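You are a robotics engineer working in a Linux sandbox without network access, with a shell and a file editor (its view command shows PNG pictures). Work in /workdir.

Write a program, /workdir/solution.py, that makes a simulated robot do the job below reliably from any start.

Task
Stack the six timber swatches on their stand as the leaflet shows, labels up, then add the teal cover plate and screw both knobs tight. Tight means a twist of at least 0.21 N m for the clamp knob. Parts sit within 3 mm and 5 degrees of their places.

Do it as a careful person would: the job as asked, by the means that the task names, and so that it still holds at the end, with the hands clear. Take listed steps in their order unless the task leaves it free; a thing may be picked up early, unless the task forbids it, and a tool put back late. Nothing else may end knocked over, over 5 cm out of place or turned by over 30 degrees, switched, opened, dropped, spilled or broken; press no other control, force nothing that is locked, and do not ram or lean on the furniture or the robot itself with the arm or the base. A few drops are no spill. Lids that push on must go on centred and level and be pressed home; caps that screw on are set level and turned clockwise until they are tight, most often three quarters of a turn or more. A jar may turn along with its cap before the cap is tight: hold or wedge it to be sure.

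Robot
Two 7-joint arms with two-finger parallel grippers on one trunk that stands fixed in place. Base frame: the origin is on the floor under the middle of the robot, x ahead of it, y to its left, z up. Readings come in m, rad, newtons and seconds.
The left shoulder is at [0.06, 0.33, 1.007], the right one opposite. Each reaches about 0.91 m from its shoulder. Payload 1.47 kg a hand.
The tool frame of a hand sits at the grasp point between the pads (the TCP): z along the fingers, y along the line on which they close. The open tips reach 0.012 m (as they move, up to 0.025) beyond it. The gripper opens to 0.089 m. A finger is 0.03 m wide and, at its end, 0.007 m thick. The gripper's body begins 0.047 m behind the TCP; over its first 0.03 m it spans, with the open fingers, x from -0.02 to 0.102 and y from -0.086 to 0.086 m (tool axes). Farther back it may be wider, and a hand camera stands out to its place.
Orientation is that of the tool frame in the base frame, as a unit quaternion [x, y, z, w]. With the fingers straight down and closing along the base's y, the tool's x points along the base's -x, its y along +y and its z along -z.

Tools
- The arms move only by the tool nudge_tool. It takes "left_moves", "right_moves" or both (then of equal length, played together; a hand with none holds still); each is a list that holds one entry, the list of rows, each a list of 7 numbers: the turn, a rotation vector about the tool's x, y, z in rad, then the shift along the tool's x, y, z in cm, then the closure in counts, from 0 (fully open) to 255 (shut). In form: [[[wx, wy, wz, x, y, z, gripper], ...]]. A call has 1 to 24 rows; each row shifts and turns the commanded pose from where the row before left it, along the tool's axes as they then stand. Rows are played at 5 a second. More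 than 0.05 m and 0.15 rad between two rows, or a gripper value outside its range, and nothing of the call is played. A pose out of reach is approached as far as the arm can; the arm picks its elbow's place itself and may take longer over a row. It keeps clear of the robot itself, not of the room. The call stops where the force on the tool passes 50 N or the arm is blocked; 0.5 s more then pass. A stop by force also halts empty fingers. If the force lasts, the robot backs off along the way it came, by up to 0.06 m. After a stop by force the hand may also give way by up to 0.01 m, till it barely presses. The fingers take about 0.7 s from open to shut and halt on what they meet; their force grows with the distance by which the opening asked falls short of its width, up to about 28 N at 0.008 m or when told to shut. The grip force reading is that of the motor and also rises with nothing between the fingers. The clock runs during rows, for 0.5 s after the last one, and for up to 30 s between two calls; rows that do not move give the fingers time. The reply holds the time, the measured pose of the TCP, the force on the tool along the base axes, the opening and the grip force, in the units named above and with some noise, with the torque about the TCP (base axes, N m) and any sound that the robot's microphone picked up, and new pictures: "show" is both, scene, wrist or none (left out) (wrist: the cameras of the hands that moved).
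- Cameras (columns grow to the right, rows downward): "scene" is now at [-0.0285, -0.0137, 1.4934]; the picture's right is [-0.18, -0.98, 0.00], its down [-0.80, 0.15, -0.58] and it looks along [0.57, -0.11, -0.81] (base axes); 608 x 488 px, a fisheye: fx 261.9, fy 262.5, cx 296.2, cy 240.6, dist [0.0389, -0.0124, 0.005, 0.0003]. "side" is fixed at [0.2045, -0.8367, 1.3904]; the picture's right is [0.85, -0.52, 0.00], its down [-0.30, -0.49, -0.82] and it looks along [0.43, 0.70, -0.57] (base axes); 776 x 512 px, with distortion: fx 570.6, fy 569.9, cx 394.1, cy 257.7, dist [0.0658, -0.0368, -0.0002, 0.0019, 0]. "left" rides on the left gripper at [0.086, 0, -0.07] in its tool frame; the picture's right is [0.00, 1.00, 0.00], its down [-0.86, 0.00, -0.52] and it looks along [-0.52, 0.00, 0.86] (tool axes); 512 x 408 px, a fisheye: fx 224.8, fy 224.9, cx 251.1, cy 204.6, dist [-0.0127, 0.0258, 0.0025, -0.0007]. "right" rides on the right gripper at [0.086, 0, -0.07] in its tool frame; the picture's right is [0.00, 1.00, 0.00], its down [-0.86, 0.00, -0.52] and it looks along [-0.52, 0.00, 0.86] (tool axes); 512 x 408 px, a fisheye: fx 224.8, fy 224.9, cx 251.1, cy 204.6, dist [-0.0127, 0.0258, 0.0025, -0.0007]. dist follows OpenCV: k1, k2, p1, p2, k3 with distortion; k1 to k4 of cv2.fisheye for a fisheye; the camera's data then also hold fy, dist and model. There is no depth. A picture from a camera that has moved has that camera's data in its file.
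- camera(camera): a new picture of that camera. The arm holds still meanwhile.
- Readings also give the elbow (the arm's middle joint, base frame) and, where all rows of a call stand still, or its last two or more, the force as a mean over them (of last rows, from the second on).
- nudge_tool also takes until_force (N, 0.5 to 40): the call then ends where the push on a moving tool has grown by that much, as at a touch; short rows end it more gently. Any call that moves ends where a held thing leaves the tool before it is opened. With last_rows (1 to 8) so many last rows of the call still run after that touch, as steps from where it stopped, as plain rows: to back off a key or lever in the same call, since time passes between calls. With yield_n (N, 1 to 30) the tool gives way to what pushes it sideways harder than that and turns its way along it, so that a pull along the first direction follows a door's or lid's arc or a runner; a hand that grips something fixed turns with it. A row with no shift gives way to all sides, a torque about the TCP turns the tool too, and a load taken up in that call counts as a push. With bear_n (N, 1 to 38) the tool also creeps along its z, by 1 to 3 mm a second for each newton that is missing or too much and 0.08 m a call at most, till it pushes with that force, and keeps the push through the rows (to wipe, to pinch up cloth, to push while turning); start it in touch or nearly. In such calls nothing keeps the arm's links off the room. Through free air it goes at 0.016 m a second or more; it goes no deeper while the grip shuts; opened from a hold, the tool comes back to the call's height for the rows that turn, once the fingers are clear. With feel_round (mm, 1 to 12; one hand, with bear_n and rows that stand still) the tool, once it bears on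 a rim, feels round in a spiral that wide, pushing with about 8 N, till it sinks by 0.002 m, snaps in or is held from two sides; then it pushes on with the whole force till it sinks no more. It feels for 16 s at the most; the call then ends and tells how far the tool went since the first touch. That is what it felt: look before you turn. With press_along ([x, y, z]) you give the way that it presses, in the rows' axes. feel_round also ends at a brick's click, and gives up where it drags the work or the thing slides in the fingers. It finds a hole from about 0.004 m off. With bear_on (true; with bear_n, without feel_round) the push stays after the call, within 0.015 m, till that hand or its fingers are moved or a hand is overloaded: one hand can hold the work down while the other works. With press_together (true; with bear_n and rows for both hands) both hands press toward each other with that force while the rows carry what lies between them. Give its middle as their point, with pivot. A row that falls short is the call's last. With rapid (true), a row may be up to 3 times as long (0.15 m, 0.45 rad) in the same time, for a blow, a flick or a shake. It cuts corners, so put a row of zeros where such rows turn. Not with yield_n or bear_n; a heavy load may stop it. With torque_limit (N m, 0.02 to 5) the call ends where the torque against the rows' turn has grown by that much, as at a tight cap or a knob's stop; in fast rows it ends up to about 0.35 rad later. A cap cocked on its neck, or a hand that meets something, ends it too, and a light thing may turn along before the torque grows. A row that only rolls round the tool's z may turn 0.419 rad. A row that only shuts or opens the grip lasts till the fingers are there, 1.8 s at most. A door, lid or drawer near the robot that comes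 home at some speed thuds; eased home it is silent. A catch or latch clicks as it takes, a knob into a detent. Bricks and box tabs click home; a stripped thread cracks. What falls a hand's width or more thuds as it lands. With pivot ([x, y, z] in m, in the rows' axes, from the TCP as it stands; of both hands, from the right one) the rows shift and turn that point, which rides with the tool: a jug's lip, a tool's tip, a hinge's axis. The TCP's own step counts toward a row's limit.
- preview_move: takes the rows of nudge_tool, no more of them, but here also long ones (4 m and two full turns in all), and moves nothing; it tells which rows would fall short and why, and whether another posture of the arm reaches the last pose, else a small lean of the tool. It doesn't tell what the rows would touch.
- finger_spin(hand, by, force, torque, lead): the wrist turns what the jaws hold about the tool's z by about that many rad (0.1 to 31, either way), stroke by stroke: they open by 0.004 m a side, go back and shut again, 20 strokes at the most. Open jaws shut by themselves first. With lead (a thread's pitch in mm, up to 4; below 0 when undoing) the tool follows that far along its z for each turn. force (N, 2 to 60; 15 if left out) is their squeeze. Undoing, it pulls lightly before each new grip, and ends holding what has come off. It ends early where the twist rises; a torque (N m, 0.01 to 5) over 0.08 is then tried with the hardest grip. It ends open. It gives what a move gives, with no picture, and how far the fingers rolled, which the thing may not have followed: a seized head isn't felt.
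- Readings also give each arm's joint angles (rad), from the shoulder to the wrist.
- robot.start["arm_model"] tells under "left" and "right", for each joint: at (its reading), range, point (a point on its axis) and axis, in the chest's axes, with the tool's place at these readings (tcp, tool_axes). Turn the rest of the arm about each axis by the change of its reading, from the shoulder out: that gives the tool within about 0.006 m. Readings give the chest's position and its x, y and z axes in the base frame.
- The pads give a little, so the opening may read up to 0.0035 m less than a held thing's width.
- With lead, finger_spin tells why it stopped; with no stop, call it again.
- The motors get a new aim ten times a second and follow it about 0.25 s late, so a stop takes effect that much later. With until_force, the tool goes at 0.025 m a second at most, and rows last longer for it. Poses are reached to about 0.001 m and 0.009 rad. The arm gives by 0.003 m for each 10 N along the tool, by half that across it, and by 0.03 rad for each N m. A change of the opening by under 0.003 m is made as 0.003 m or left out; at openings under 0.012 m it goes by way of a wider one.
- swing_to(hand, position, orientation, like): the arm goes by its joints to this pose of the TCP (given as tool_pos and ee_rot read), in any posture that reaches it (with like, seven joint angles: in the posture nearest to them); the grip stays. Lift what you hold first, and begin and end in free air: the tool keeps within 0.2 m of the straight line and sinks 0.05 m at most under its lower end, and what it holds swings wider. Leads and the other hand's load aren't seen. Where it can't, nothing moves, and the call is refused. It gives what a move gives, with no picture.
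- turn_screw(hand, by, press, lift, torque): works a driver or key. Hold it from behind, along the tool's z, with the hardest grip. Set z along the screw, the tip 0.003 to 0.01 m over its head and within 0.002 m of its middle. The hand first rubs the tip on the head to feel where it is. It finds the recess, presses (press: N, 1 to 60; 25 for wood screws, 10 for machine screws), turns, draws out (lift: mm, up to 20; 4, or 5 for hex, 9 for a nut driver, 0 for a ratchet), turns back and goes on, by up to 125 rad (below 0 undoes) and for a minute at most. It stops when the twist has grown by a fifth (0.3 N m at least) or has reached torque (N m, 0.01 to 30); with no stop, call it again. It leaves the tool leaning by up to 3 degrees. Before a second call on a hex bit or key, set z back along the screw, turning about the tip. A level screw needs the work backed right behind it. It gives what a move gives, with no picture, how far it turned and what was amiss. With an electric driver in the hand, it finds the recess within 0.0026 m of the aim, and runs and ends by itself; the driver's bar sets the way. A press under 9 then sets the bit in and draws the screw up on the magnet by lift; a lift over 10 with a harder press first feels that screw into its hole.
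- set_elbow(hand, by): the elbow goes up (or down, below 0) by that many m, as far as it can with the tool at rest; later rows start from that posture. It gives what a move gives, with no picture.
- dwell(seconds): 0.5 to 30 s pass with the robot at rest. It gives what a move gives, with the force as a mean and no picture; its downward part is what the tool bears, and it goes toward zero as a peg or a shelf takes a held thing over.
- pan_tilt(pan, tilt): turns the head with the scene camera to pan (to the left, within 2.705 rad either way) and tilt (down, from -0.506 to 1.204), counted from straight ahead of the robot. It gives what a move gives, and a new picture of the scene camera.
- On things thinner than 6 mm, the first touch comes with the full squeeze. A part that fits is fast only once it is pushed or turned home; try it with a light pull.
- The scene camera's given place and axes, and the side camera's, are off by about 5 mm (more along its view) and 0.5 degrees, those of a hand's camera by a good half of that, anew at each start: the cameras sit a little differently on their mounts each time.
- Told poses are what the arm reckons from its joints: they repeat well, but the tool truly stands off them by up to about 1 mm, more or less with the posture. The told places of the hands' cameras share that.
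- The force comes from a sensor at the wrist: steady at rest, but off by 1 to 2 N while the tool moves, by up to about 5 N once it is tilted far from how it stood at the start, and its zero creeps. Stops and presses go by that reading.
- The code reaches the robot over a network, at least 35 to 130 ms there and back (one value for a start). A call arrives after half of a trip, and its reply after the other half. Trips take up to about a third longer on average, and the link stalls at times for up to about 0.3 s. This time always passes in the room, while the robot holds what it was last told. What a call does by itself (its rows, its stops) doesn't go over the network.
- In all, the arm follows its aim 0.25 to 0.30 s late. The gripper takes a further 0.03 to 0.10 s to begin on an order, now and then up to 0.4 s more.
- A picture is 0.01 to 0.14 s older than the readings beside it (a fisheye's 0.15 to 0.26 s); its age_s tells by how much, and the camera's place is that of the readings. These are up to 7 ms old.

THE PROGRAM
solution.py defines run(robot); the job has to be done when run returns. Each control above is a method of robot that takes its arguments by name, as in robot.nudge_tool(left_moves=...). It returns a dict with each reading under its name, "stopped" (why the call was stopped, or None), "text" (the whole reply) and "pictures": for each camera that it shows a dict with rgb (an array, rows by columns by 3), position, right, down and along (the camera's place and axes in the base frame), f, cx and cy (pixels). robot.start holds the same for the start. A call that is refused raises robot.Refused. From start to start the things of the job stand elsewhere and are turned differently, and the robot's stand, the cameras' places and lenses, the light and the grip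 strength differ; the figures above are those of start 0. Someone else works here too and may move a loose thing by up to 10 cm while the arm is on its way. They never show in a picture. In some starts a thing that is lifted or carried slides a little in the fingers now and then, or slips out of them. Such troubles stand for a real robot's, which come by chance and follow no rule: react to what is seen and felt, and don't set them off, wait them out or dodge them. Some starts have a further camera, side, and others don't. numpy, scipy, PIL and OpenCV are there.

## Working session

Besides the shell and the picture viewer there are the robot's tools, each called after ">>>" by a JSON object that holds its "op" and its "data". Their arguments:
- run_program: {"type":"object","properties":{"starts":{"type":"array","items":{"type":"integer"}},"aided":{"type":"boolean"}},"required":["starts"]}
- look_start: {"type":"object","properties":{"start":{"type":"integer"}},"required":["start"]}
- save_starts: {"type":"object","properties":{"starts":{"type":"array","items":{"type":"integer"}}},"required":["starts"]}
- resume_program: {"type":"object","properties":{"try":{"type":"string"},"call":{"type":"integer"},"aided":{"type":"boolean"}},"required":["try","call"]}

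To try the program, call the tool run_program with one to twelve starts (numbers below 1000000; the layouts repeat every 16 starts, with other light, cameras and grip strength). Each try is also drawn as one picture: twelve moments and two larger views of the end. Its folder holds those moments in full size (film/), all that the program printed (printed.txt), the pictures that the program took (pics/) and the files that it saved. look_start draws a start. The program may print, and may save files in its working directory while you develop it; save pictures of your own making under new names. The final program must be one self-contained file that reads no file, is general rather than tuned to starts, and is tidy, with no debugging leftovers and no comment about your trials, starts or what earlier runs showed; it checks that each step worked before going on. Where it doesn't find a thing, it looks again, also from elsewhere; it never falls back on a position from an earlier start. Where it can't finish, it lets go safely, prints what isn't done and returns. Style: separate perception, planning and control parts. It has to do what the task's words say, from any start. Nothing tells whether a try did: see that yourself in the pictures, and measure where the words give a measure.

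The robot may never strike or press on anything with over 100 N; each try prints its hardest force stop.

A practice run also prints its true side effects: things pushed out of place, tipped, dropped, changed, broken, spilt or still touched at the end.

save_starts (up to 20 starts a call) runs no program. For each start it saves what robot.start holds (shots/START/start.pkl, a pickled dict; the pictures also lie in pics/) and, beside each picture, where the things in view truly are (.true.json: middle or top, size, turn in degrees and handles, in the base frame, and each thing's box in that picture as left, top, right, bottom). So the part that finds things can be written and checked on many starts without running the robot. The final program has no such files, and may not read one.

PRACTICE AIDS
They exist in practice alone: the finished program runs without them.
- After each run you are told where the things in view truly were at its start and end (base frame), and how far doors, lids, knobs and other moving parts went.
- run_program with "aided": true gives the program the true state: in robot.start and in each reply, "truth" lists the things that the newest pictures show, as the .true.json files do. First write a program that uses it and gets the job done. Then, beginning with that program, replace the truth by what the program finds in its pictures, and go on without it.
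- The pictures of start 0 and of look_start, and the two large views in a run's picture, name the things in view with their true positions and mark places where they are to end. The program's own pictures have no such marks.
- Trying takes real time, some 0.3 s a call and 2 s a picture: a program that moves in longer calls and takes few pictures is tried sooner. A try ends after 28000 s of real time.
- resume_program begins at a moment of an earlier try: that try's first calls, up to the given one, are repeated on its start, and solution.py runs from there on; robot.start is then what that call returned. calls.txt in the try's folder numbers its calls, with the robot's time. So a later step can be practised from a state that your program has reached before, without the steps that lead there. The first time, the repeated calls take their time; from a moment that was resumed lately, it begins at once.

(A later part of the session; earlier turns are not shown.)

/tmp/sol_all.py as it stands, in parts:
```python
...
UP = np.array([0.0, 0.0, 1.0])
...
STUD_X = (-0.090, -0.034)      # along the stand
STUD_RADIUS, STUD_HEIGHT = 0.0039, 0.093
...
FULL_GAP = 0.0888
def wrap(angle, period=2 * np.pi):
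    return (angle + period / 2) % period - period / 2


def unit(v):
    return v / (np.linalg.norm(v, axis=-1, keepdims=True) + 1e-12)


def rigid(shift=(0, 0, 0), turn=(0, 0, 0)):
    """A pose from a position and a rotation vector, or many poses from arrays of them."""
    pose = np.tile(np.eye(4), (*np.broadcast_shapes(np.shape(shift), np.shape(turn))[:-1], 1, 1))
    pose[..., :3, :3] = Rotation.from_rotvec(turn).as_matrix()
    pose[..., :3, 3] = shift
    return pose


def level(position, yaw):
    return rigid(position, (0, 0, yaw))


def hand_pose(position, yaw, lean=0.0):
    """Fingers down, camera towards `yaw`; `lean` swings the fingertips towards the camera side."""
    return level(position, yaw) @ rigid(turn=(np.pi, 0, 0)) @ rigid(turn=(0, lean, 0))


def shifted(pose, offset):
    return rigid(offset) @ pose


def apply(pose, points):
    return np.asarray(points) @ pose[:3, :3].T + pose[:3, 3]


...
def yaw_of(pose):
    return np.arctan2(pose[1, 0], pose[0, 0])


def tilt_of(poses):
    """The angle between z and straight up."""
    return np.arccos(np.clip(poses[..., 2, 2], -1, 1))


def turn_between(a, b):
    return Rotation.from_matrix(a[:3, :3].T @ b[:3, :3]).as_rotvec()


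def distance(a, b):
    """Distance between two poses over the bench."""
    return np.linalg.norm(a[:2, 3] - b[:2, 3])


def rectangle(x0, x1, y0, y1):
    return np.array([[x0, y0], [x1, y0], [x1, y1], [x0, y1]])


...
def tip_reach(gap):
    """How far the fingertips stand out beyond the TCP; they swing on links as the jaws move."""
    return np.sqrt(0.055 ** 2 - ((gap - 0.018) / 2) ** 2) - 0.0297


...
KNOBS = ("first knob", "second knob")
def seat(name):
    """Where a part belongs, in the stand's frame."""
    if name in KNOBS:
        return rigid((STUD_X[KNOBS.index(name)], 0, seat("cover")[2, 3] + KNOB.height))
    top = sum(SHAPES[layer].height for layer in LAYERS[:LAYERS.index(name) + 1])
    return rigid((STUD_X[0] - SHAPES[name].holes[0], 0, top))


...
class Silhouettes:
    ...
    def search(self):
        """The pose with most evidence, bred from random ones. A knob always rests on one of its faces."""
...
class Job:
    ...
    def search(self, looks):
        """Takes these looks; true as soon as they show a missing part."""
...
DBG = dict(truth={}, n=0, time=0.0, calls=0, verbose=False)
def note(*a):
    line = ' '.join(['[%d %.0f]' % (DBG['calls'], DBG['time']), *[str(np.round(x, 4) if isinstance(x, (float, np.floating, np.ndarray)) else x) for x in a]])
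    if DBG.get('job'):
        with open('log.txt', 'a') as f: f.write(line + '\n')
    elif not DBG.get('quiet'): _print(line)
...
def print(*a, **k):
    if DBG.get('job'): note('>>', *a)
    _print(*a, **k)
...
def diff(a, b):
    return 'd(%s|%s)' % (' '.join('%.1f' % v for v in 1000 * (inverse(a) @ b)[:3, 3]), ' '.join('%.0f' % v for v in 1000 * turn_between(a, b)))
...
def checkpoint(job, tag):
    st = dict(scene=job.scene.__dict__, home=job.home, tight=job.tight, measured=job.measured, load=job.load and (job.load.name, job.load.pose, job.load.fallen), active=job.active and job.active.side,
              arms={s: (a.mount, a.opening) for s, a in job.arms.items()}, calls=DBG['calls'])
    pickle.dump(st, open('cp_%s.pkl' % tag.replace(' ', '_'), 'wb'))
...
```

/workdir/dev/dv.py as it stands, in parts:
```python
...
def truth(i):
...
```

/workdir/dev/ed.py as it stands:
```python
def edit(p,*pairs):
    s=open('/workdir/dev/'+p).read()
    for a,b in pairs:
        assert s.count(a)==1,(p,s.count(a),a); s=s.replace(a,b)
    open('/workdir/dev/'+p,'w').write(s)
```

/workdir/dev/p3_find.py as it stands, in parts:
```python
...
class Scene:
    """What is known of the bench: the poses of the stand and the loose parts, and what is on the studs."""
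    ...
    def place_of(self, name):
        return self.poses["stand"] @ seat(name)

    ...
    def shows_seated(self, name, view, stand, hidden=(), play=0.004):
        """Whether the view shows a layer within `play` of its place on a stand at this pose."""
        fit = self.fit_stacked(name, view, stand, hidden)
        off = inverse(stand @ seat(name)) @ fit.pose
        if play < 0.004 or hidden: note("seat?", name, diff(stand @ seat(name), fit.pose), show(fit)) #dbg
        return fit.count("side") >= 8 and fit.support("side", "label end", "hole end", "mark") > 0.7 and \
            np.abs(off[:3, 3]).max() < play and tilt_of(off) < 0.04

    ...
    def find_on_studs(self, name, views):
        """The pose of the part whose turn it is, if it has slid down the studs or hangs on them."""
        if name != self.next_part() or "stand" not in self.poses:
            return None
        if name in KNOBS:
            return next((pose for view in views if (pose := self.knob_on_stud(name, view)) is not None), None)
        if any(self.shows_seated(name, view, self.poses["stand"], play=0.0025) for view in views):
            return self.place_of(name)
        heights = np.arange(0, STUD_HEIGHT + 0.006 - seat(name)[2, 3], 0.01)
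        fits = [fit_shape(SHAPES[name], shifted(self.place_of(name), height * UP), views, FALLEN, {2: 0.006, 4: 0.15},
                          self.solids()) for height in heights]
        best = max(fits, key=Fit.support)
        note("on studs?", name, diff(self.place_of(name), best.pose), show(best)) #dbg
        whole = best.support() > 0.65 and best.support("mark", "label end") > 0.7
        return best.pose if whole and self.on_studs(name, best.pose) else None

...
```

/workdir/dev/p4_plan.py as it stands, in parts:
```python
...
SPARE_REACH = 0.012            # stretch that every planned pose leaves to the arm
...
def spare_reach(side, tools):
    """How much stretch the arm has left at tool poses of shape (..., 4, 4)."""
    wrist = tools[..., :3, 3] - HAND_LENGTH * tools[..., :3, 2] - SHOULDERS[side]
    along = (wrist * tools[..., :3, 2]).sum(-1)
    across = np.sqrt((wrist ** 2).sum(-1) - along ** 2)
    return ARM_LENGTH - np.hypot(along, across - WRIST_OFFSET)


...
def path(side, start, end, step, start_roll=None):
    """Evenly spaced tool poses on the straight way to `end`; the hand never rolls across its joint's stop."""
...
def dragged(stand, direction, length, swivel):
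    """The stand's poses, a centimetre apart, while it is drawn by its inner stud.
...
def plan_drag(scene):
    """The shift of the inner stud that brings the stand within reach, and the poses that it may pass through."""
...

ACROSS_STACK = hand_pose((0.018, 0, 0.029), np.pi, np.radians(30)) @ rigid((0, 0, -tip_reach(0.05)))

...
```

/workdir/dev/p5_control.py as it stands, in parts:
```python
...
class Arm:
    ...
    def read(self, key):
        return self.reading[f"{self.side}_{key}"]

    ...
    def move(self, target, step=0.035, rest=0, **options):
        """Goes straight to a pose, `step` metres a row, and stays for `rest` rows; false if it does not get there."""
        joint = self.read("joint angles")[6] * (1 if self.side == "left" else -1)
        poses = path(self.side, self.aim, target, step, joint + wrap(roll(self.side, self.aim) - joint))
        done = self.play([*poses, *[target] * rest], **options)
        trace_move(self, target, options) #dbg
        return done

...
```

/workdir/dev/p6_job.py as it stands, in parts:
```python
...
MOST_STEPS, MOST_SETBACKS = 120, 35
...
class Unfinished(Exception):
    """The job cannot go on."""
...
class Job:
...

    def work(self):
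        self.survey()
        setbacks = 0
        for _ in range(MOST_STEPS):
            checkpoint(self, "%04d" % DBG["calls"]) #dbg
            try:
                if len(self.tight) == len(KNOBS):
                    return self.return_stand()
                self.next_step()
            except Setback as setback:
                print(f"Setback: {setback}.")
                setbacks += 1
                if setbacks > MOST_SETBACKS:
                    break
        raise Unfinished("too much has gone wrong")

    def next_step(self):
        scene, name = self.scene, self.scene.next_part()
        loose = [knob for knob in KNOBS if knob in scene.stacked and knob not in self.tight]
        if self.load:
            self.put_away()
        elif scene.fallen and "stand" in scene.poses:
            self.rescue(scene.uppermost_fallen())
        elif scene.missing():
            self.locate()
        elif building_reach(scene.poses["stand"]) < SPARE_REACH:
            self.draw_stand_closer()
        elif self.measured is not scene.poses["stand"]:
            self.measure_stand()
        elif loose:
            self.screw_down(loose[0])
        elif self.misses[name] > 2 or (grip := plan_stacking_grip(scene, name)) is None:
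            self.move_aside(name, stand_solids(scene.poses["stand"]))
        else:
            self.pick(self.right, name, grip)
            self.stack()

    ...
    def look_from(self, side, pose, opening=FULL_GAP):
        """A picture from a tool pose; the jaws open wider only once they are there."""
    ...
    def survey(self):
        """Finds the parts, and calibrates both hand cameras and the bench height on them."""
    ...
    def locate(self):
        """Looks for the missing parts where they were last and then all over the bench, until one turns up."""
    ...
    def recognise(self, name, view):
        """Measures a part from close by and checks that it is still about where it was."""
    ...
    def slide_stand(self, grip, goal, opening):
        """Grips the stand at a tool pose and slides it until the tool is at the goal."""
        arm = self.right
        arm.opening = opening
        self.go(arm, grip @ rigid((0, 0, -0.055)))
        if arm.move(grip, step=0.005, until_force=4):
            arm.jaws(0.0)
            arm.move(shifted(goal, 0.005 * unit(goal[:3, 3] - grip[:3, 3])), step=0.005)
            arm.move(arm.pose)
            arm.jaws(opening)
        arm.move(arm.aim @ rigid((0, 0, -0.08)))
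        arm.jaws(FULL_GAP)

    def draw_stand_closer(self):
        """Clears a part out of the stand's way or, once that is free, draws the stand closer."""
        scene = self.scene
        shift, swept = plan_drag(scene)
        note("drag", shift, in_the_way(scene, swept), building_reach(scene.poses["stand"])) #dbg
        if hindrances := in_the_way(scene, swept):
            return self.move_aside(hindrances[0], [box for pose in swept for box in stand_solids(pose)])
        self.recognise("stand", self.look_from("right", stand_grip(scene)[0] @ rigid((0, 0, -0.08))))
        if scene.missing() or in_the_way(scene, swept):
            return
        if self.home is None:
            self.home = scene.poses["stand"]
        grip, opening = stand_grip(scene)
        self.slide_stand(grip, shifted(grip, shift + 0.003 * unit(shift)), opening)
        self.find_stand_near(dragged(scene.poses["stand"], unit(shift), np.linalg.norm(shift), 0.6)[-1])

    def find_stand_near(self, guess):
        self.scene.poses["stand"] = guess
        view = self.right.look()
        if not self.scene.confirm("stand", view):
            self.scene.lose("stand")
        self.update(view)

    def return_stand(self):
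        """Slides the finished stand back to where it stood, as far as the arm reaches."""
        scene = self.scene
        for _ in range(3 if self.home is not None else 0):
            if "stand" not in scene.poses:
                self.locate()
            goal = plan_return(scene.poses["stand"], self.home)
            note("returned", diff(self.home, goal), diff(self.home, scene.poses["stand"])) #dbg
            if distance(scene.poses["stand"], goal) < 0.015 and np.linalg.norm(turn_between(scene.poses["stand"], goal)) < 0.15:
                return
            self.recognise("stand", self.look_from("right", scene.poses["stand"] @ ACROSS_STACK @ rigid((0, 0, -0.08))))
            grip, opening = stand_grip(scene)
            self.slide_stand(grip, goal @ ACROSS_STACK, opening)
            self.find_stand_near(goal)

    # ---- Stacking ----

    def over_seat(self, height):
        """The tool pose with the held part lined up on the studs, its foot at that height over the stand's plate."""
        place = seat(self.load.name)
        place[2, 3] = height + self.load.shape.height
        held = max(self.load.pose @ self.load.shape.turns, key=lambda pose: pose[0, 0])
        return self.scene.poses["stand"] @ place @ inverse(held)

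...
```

```bash
cd /workdir/runs; grep -h -B1 'SHORT' 021_start20[01235]/log.txt | grep -v SHORT | cut -c1-220; echo; grep -B6 -A1 'stopped on its way' 021_start203/log.txt | cut -c1-200; cat 0*/log.txt 2>/dev/null | grep -c 'seat?'; cd /workdir/dev; python - <<'E'
import re,glob,numpy as np
rows=[]
for f in sorted(glob.glob('/workdir/runs/0[12]*/log.txt')):
    if '021_start205' in f: continue
    for l in open(f):
        if 'seat? ' in l:
            d={k:(int(n),float(s)) for k,n,s in re.findall(r'(\w+):(\d+)/([\d.]+)',l)}
            off=np.abs([float(x) for x in re.search(r'd\((.*?)\|',l)[1].split()]).max()
            ks=[k for k in ('side','labelE','holeE','mark') if k in d]
            if not ks: continue
            tot=sum(d[k][0]*d[k][1] for k in ks)/sum(d[k][0] for k in ks)
            if tot>.7 and off<4:
                k='labelE' if 'cover' in l else 'mark'
                rows.append((d.get(k,(0,1))[1],d.get(k,(0,1))[0],f.split('/')[-2],l.strip()[:130]))
rows.sort()
print(len(rows),'no mark',sum(r[1]<5 for r in rows))
for r in rows[:14]: print(r)
print([r[3] for r in rows if r[1]<5][:12])
E
```

```text
[43 95]     r [ 0.6864 -0.087   0.8235] d(-0.7 8.0 4.7|-6 -3 6) F [6.1, -0.5, 0.0] [-0.1, 0.09, -0.11] g 0.0076  q [0.2, 0.6, 0.1, 1.8, -0.7, 0.2, 0.8] 
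--
[676 1375]     r [ 0.7578 -0.1613  0.8013] d(8.2 -7.8 4.4|29 11 -37) F [-16.3, 3.9, 8.1] [0.03, -0.21, 0.79] g 0.0507  q [-0.1, 1.3, 0.5, 0.7, 0.0, 1.3, -1.7] 
--
[679 1380]     r [ 0.7571 -0.1931  0.8704] d(-7.7 0.3 7.4|-15 -8 31) F [1.0, 0.3, 0.8] [-0.09, 0.13, 0.12] g 0.0787  q [-0.1, 1.3, 0.5, 0.5, 0.0, 1.5, -1.7] 
--
[101 196]     r [ 0.6877 -0.0783  0.8242] d(1.9 10.2 2.6|-9 5 4) F [6.8, -7.2, -0.3] [-0.07, -0.06, 0.03] g 0.0075  q [0.7, 0.6, -0.3, 1.8, 0.4, 0.2, -0.2] 
--
[104 199]     r [ 0.6544 -0.0978  0.8919] d(-1.2 -9.3 -2.2|8 -8 -4) F [-0.1, -0.3, -0.1] [-0.01, 0.0, 0.02] g 0.0285  q [0.8, 0.4, -0.4, 2.0, 0.3, 0.3, -0.1] 
--
[107 206]     r [ 0.7067 -0.1184  0.8915] d(-10.6 0.5 -1.4|-3 -10 -8) F [-0.1, -0.3, -0.2] [0.04, -0.01, 0.0] g 0.0888  q [0.6, 0.9, -0.6, 1.0, 0.5, 1.4, 1.3] 
--
[769 1570]     r [ 0.7737 -0.1541  0.802 ] d(5.0 -6.1 4.8|20 6 -16) F [-13.6, 3.2, 2.6] [0.01, -0.01, 0.48] g 0.0513  q [-0.1, 1.3, 0.5, 0.7, 0.1, 1.2, -1.6] 

[104 199]     r [ 0.6544 -0.0978  0.8919] d(-1.2 -9.3 -2.2|8 -8 -4) F [-0.1, -0.3, -0.1] [-0.01, 0.0, 0.02] g 0.0285  q [0.8, 0.4, -0.4, 2.0, 0.3, 0.3, -0.1] 
[104 199] SHORT right joints allow a turn about the tool's z of: [3.665, -3.84] ['stopped', 'text', 'time', "right joints allow a turn about the tool's z of", 'chest position', 'chest axes', 'head pan
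[106 202] confirm stand d(4.1 -0.2 0.4|0 1 18) holeE:20/1.00 labelE:20/1.00 mark:28/1.00 side:92/1.00 stud:28/0.91 T(-0.3 -0.3 -0.1)
[107 206]     r [ 0.7067 -0.1184  0.8915] d(-10.6 0.5 -1.4|-3 -10 -8) F [-0.1, -0.3, -0.2] [0.04, -0.01, 0.0] g 0.0888  q [0.6, 0.9, -0.6, 1.0, 0.5, 1.4, 1.3] 
[107 206] SHORT right joints allow a turn about the tool's z of: [1.745, -4.712] ['stopped', 'text', 'time', "right joints allow a turn about the tool's z of", 'chest position', 'chest axes', 'head pa
[108 206]     r [ 0.7026 -0.1086  0.9329] d(0.6 0.1 0.9|-3 -0 -3) F [0.0, 0.0, -0.6] [-0.01, 0.01, 0.0] g 0.0888  q [0.6, 0.9, -0.6, 0.9, 0.5, 1.5, 1.4] 
[108 206] >> Setback: the right hand was stopped on its way.
[109 208]     r [ 0.7067 -0.1184  0.8915] d(0.4 0.4 0.2|-2 2 -1) F [-0.2, 0.1, -0.5] [0.01, -0.02, -0.03] g 0.0888  q [0.7, 0.9, -0.7, 1.0, 0.5, 1.4, 1.3] 
229
125 no mark 6
(0.36, 11, '021_start201', '[418 649] seat? pine d(-0.1 0.4 -0.3|0 1 -1) hole:32/0.84 holeE:10/0.88 mark:11/0.36 side:48/1.00')
(0.5, 10, '017_start105', '[329 540] seat? cover d(0.4 0.6 0.1|-2 1 6) hole:32/0.72 holeE:10/1.00 labelE:10/0.50 side:40/1.00')
(0.64, 11, '021_start202', '[265 517] seat? teak d(0.0 -2.9 0.8|-0 -1 -3) hole:32/0.36 holeE:10/0.00 mark:11/0.64 side:80/0.80')
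(0.7, 10, '021_start200', '[592 1017] seat? cover d(1.1 -0.1 0.9|-5 3 1) hole:32/0.72 holeE:10/1.00 labelE:10/0.70 side:40/1.00')
(0.91, 11, '017_start102', '[91 167] seat? ipe d(-0.9 0.2 -0.1|0 -0 10) hole:32/0.54 holeE:10/0.80 mark:11/0.91 side:88/0.89')
(0.91, 11, '018_start202', '[1054 1788] seat? pine d(-1.0 0.7 -0.2|0 -1 -1) hole:32/0.84 holeE:10/0.98 mark:11/0.91 side:48/1.00')
(0.91, 11, '021_start200', '[249 475] seat? ipe d(-0.5 -0.3 0.4|-0 -1 9) hole:32/0.55 holeE:10/0.70 mark:11/0.91 side:88/0.75')
(0.91, 11, '021_start200', '[529 919] seat? pine d(-0.9 -0.6 -0.2|0 -1 1) hole:32/0.84 holeE:10/0.80 mark:11/0.91 side:48/1.00')
(0.91, 11, '021_start202', '[651 1162] seat? pine d(-0.7 -0.2 -0.2|0 -2 -1) hole:32/0.87 holeE:10/0.80 mark:11/0.91 side:48/1.00')
(0.91, 11, '021_start203', '[138 252] seat? ipe d(-0.5 -0.3 0.5|-0 -1 8) hole:32/0.69 holeE:10/1.00 mark:11/0.91 side:88/0.80')
(0.91, 11, '021_start203', '[580 936] seat? pine d(-0.4 -0.0 -0.5|0 -2 3) hole:32/0.94 holeE:10/0.80 mark:11/0.91 side:48/1.00')
(1, 0, '017_start102', '[475 734] seat? cover d(-0.4 0.6 -0.3|-2 1 2) hole:32/0.62 holeE:10/1.00 side:40/1.00')
(1, 0, '018_start202', '[1094 1844] seat? cover d(-0.1 -0.6 -0.6|-1 2 -1) hole:32/0.72 holeE:10/1.00 side:40/1.00')
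(1, 0, '021_start201', '[507 783] seat? cover d(-0.3 0.6 0.1|-2 2 1) hole:32/0.63 holeE:10/1.00 side:40/1.00')
['[475 734] seat? cover d(-0.4 0.6 -0.3|-2 1 2) hole:32/0.62 holeE:10/1.00 side:40/1.00', '[1094 1844] seat? cover d(-0.1 -0.6 -0.6|-1 2 -1) hole:32/0.72 holeE:10/1.00 side:40/1.00', '[507 783] seat? cover d(-0.3 0.6 0.1|-2 2 1) hole:32/0.63 holeE:10/1.00 side:40/1.00', '[727 1282] seat? cover d(0.2 0.2 -0.6|-1 1 0) hole:32/0.53 holeE:10/1.00 side:40/1.00', '[621 991] seat? cover d(0.0 0.5 -0.5|-2 2 -2) hole:32/0.69 holeE:10/1.00 side:40/1.00', '[547 938] seat? cover d(0.3 0.9 0.3|-3 2 -0) hole:32/0.80 holeE:10/1.00 side:40/1.00']
```

View /workdir/runs/021_start204/film.png

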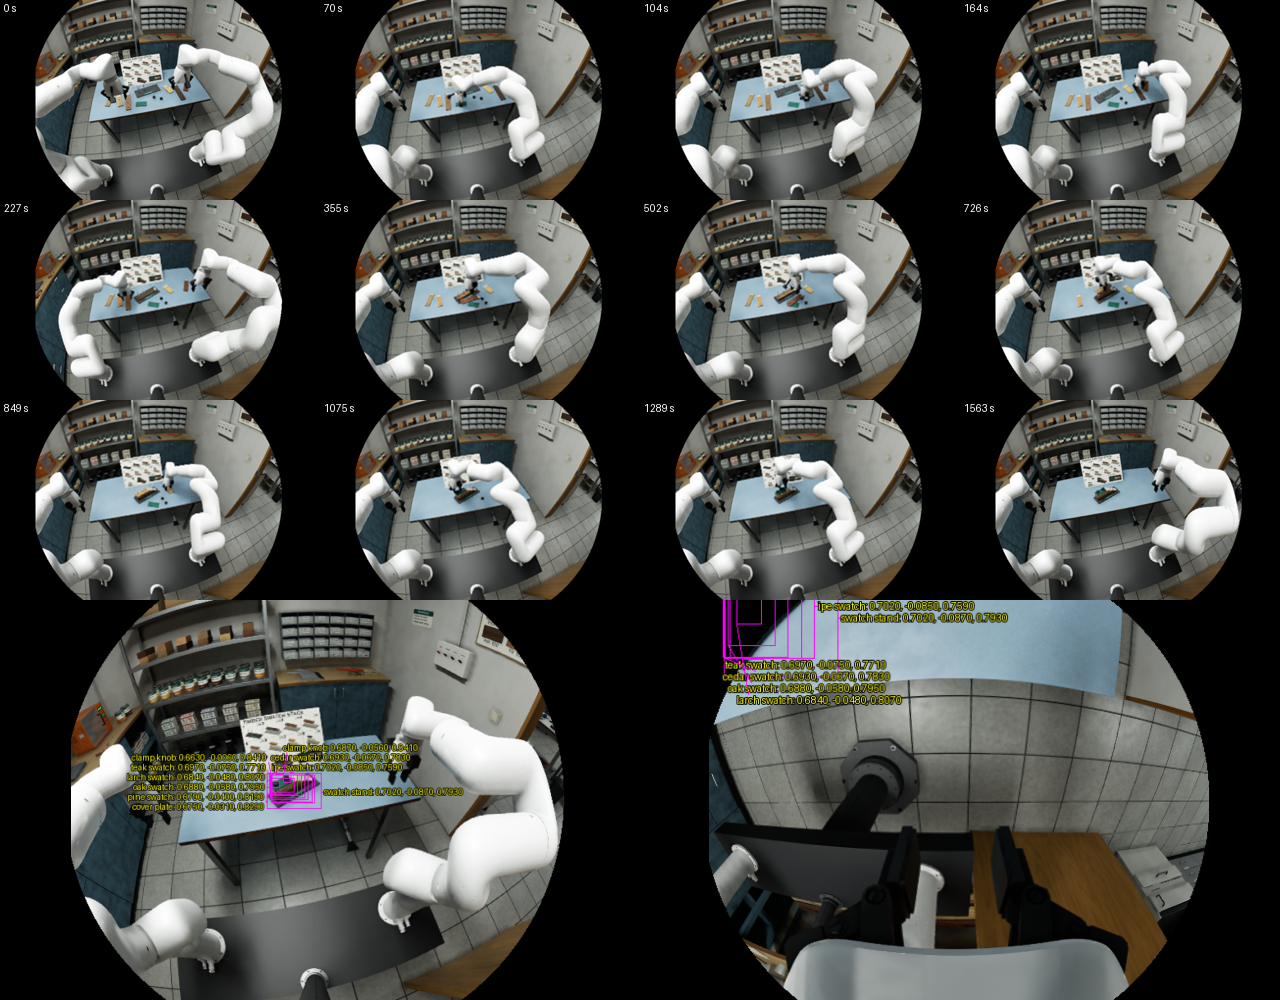

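```bash
cd /workdir/dev; python - <<'E'
from ed import edit
edit('p3_find.py',('''        if any(self.shows_seated(name, view, self.poses["stand"], play=0.0025) for view in views):
            return self.place_of(name)
''',''))
edit('p5_control.py',('''        there = not reading["stopped"] and "out of reach" not in reading["text"] and \\
            np.linalg.norm((aim - self.pose)[:3, 3]) < 0.01 and np.linalg.norm(turn_between(aim, self.pose)) < 0.06
''','''        astray = np.linalg.norm((aim - self.pose)[:3, 3]) > 0.012 or np.linalg.norm(turn_between(aim, self.pose)) > 0.08
        held_back = np.linalg.norm(self.read("ft_force")) > 4
        there = not reading["stopped"] and "out of reach" not in reading["text"] and (held_back or not astray)
'''))
s=open('p4_plan.py').read()
i=s.index('ACROSS_STACK = ')
s=s[:i]+'''ACROSS_STACK = [hand_pose((0.018, 0, 0.029), yaw, lean) @ rigid((0, 0, -tip_reach(0.05)))
                for yaw, lean in ((0.0, 0.0), (np.pi, np.radians(30)))]
STAND_BACK = rigid((0, 0, -0.08))      # from a grip on the stand to where the hand looks at it


def sliding_reach(tool):
    """Spare reach at a grip on the stand, and on the way there and back."""
    return spare_reach("right", np.array([tool, shifted(tool @ STAND_BACK, 0.012 * UP)])).min()


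def stand_grip(scene):
    """The tool pose and opening that take the stand by its inner stud or, once that is covered, across the stack."""
    stand = scene.poses["stand"]
    if len(scene.stacked) > 4:
        return max(stand @ ACROSS_STACK, key=sliding_reach), FULL_GAP - 0.01
    stack = seat(scene.stacked[-1])[2, 3] if scene.stacked else 0.0
    place = apply(stand, (STUD_X[1], 0, max(STUD_HEIGHT - 0.022, stack + 0.034)))
    return hand_pose(place, wrap(yaw_of(stand) + np.pi / 2, np.pi), np.radians(30)), 0.028


def plan_return(stand, home):
    """The grip that slides the finished stand nearest to home and the pose that it gets to; None if it gains little."""
    for share, grip in product(np.linspace(1, 0, 21), ACROSS_STACK):
        goal = level(stand[:3, 3] + share * (home - stand)[:3, 3], yaw_of(home))
        if min(sliding_reach(stand @ grip), sliding_reach(goal @ grip)) > SPARE_REACH / 2:
            worthwhile = distance(stand, goal) > 0.015 or np.linalg.norm(turn_between(stand, goal)) > 0.15
            return (grip, goal) if worthwhile else None
    return None


'''
open('p4_plan.py','w').write(s)
s=open('p6_job.py').read()
i=s.index('    def return_stand'); j=s.index('    # ---- Stacking ----')
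s=s[:i]+'''    def return_stand(self):
        """Slides the finished stand back towards where it stood, as far as the arm reaches."""
        scene = self.scene
        if "stand" not in scene.poses:
            self.locate()
        note("returned", diff(self.home, scene.poses["stand"])) #dbg
        if plan := plan_return(scene.poses["stand"], self.home):
            grip, goal = plan
            note("return to", diff(self.home, goal), tilt_of(grip)) #dbg
            self.recognise("stand", self.look_from("right", scene.poses["stand"] @ grip @ STAND_BACK))
            self.slide_stand(scene.poses["stand"] @ grip, goal @ grip, FULL_GAP - 0.01)
            self.find_stand_near(goal)

'''+s[j:]
i=s.index('    def work(self)'); j=s.index('    def next_step')
s=s[:i]+'''    def work(self):
        self.survey()
        steps = setbacks = 0
        while len(self.tight) < len(KNOBS):
            checkpoint(self, "%04d" % DBG["calls"]) #dbg
            steps, setbacks = steps + 1, setbacks + (not self.attempt(self.next_step))
            if steps > MOST_STEPS or setbacks > MOST_SETBACKS:
                raise Unfinished("too much has gone wrong")
        for _ in range(0 if self.home is None else 3):
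            checkpoint(self, "%04d" % DBG["calls"]) #dbg
            self.attempt(self.return_stand)

    @staticmethod
    def attempt(step):
        try:
            step()
        except Setback as setback:
            print(f"Setback: {setback}.")
            return False
        return True

'''+s[j:]
open('p6_job.py','w').write(s)
edit('p6_job.py',('arm.move(arm.aim @ rigid((0, 0, -0.08)))','arm.move(arm.aim @ STAND_BACK)'),('stand_grip(scene)[0] @ rigid((0, 0, -0.08))','stand_grip(scene)[0] @ STAND_BACK'))
E
python - <<'E'
import sys; sys.path.insert(0,'/workdir/dev')
from dv import *
print(spare_reach('right',hand_pose((0.7319,-0.1499,0.883),np.radians(115),np.radians(30))), spare_reach('right',hand_pose((0.7571,-0.1931,0.8704),np.radians(90),np.radians(30))))
for s in range(16):
    sc=Scene(); sc.poses=truth(s); sc.outline=rectangle(.515,.96,-.7,.475)
    shift,swept=plan_drag(sc); home=sc.poses['stand']; st=dragged(home,unit(shift),np.linalg.norm(shift),.7)[-1]; out=[diff(home,st)]
    for _ in range(3):
        if p:=plan_return(st,home): st=p[1]; out.append('%.0f>%.0f'%(180-np.degrees(tilt_of(p[0])),1000*distance(st,home)))
    print(s,home[:2,3],round(np.degrees(yaw_of(home))),*out)
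E
```

```text
-0.011041824307659764 0.023183486260347497
0 [ 0.74  -0.137] -88 d(-11.0 -42.5 0.0|0 0 188) 0>0
1 [ 0.734 -0.115] -88 d(-2.4 -43.4 0.0|0 0 195) 0>0
2 [ 0.776 -0.113] -75 d(-35.0 -63.6 0.0|0 0 266) 0>51
3 [ 0.751 -0.092] -92 d(25.0 -56.0 0.0|0 0 264) 30>0
4 [ 0.772 -0.126] -110 d(34.6 -89.4 0.0|0 0 424) 30>0
5 [ 0.785 -0.134] -104 d(23.5 -92.6 0.0|0 0 428) 30>0
6 [ 0.765 -0.106] -81 d(-27.4 -66.2 0.0|0 0 281) 0>39
7 [ 0.759 -0.101] -82 d(11.5 -50.8 0.0|0 0 234) 0>29
8 [ 0.733 -0.104] -90 d(8.0 -42.6 0.0|0 0 195) 30>0
9 [ 0.748 -0.13 ] -82 d(-16.0 -41.4 0.0|0 0 182) 30>4
10 [ 0.735 -0.116] -93 d(19.0 -39.7 0.0|0 0 186) 0>0
11 [ 0.787 -0.127] -88 d(-5.2 -78.4 0.0|0 0 346) 0>51 30>23
12 [ 0.756 -0.101] -79 d(-12.3 -51.3 0.0|0 0 226) 0>29
13 [ 0.768 -0.136] -80 d(-11.3 -51.4 0.0|0 0 227) 0>32
14 [ 0.787 -0.105] -89 d(41.8 -67.7 0.0|0 0 329) 0>56 30>22
15 [ 0.761 -0.127] -96 d(6.7 -69.1 0.0|0 0 313) 30>0
```

```bash
cd /workdir/dev; ls; wc -l p*.py; cat build.py
```

```text
L
build.py
cam0.py
dbg.py
dv.py
e1.py
e2.py
e3.py
ed.py
kin.py
old
old2
old3
p0_model.py
p1_perception.py
p2_calib.py
p2b_colour.py
p3_find.py
p4_plan.py
p5_control.py
p6_job.py
t1.py
t10.py
t11.py
t12.py
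t13.py
t14.py
t15.py
t16.py
t17.py
t18.py
t19.py
t2.py
t20.py
t21.py
t22.py
t23.py
t24.py
t25.py
t26.py
t27.py
t3.py
t3g.py
t4.py
t5.py
t6.py
t7.py
t8.py
t9.py
x1.py
x2.py
x3.py
x4.py
x5.py
x6.py
x7.py
x8.py
x9.py
xlib.py
   197 p0_model.py
   264 p1_perception.py
    43 p2_calib.py
   186 p2b_colour.py
   275 p3_find.py
   378 p4_plan.py
   122 p5_control.py
   581 p6_job.py
  2046 total
"""build.py final | dev [verbose] [resume=path] [extra=file]"""
import sys, os, re
d='/workdir/dev/'
src=''.join(open(d+f).read() for f in sorted(os.listdir(d)) if re.match(r'p\d.*\.py$',f))
if sys.argv[1]=='final':
    src=''.join(l for l in src.splitlines(True) if not l.rstrip().endswith('#dbg'))
else:
    o=dict(a.split('=') if '=' in a else (a,True) for a in sys.argv[2:])
    src+=open(d+'dbg.py').read()+'\nVERBOSE=%r\nRESUME=%r\n'%(bool(o.get('verbose')),o.get('resume'))
    src+='CHAOS=%s\n'%o.get('chaos',0)
    if 'extra' in o: src+=open(d+o['extra']).read()
compile(src,'solution.py','exec'); open('/workdir/solution.py','w').write(src); print(len(src.splitlines()),'lines')
```

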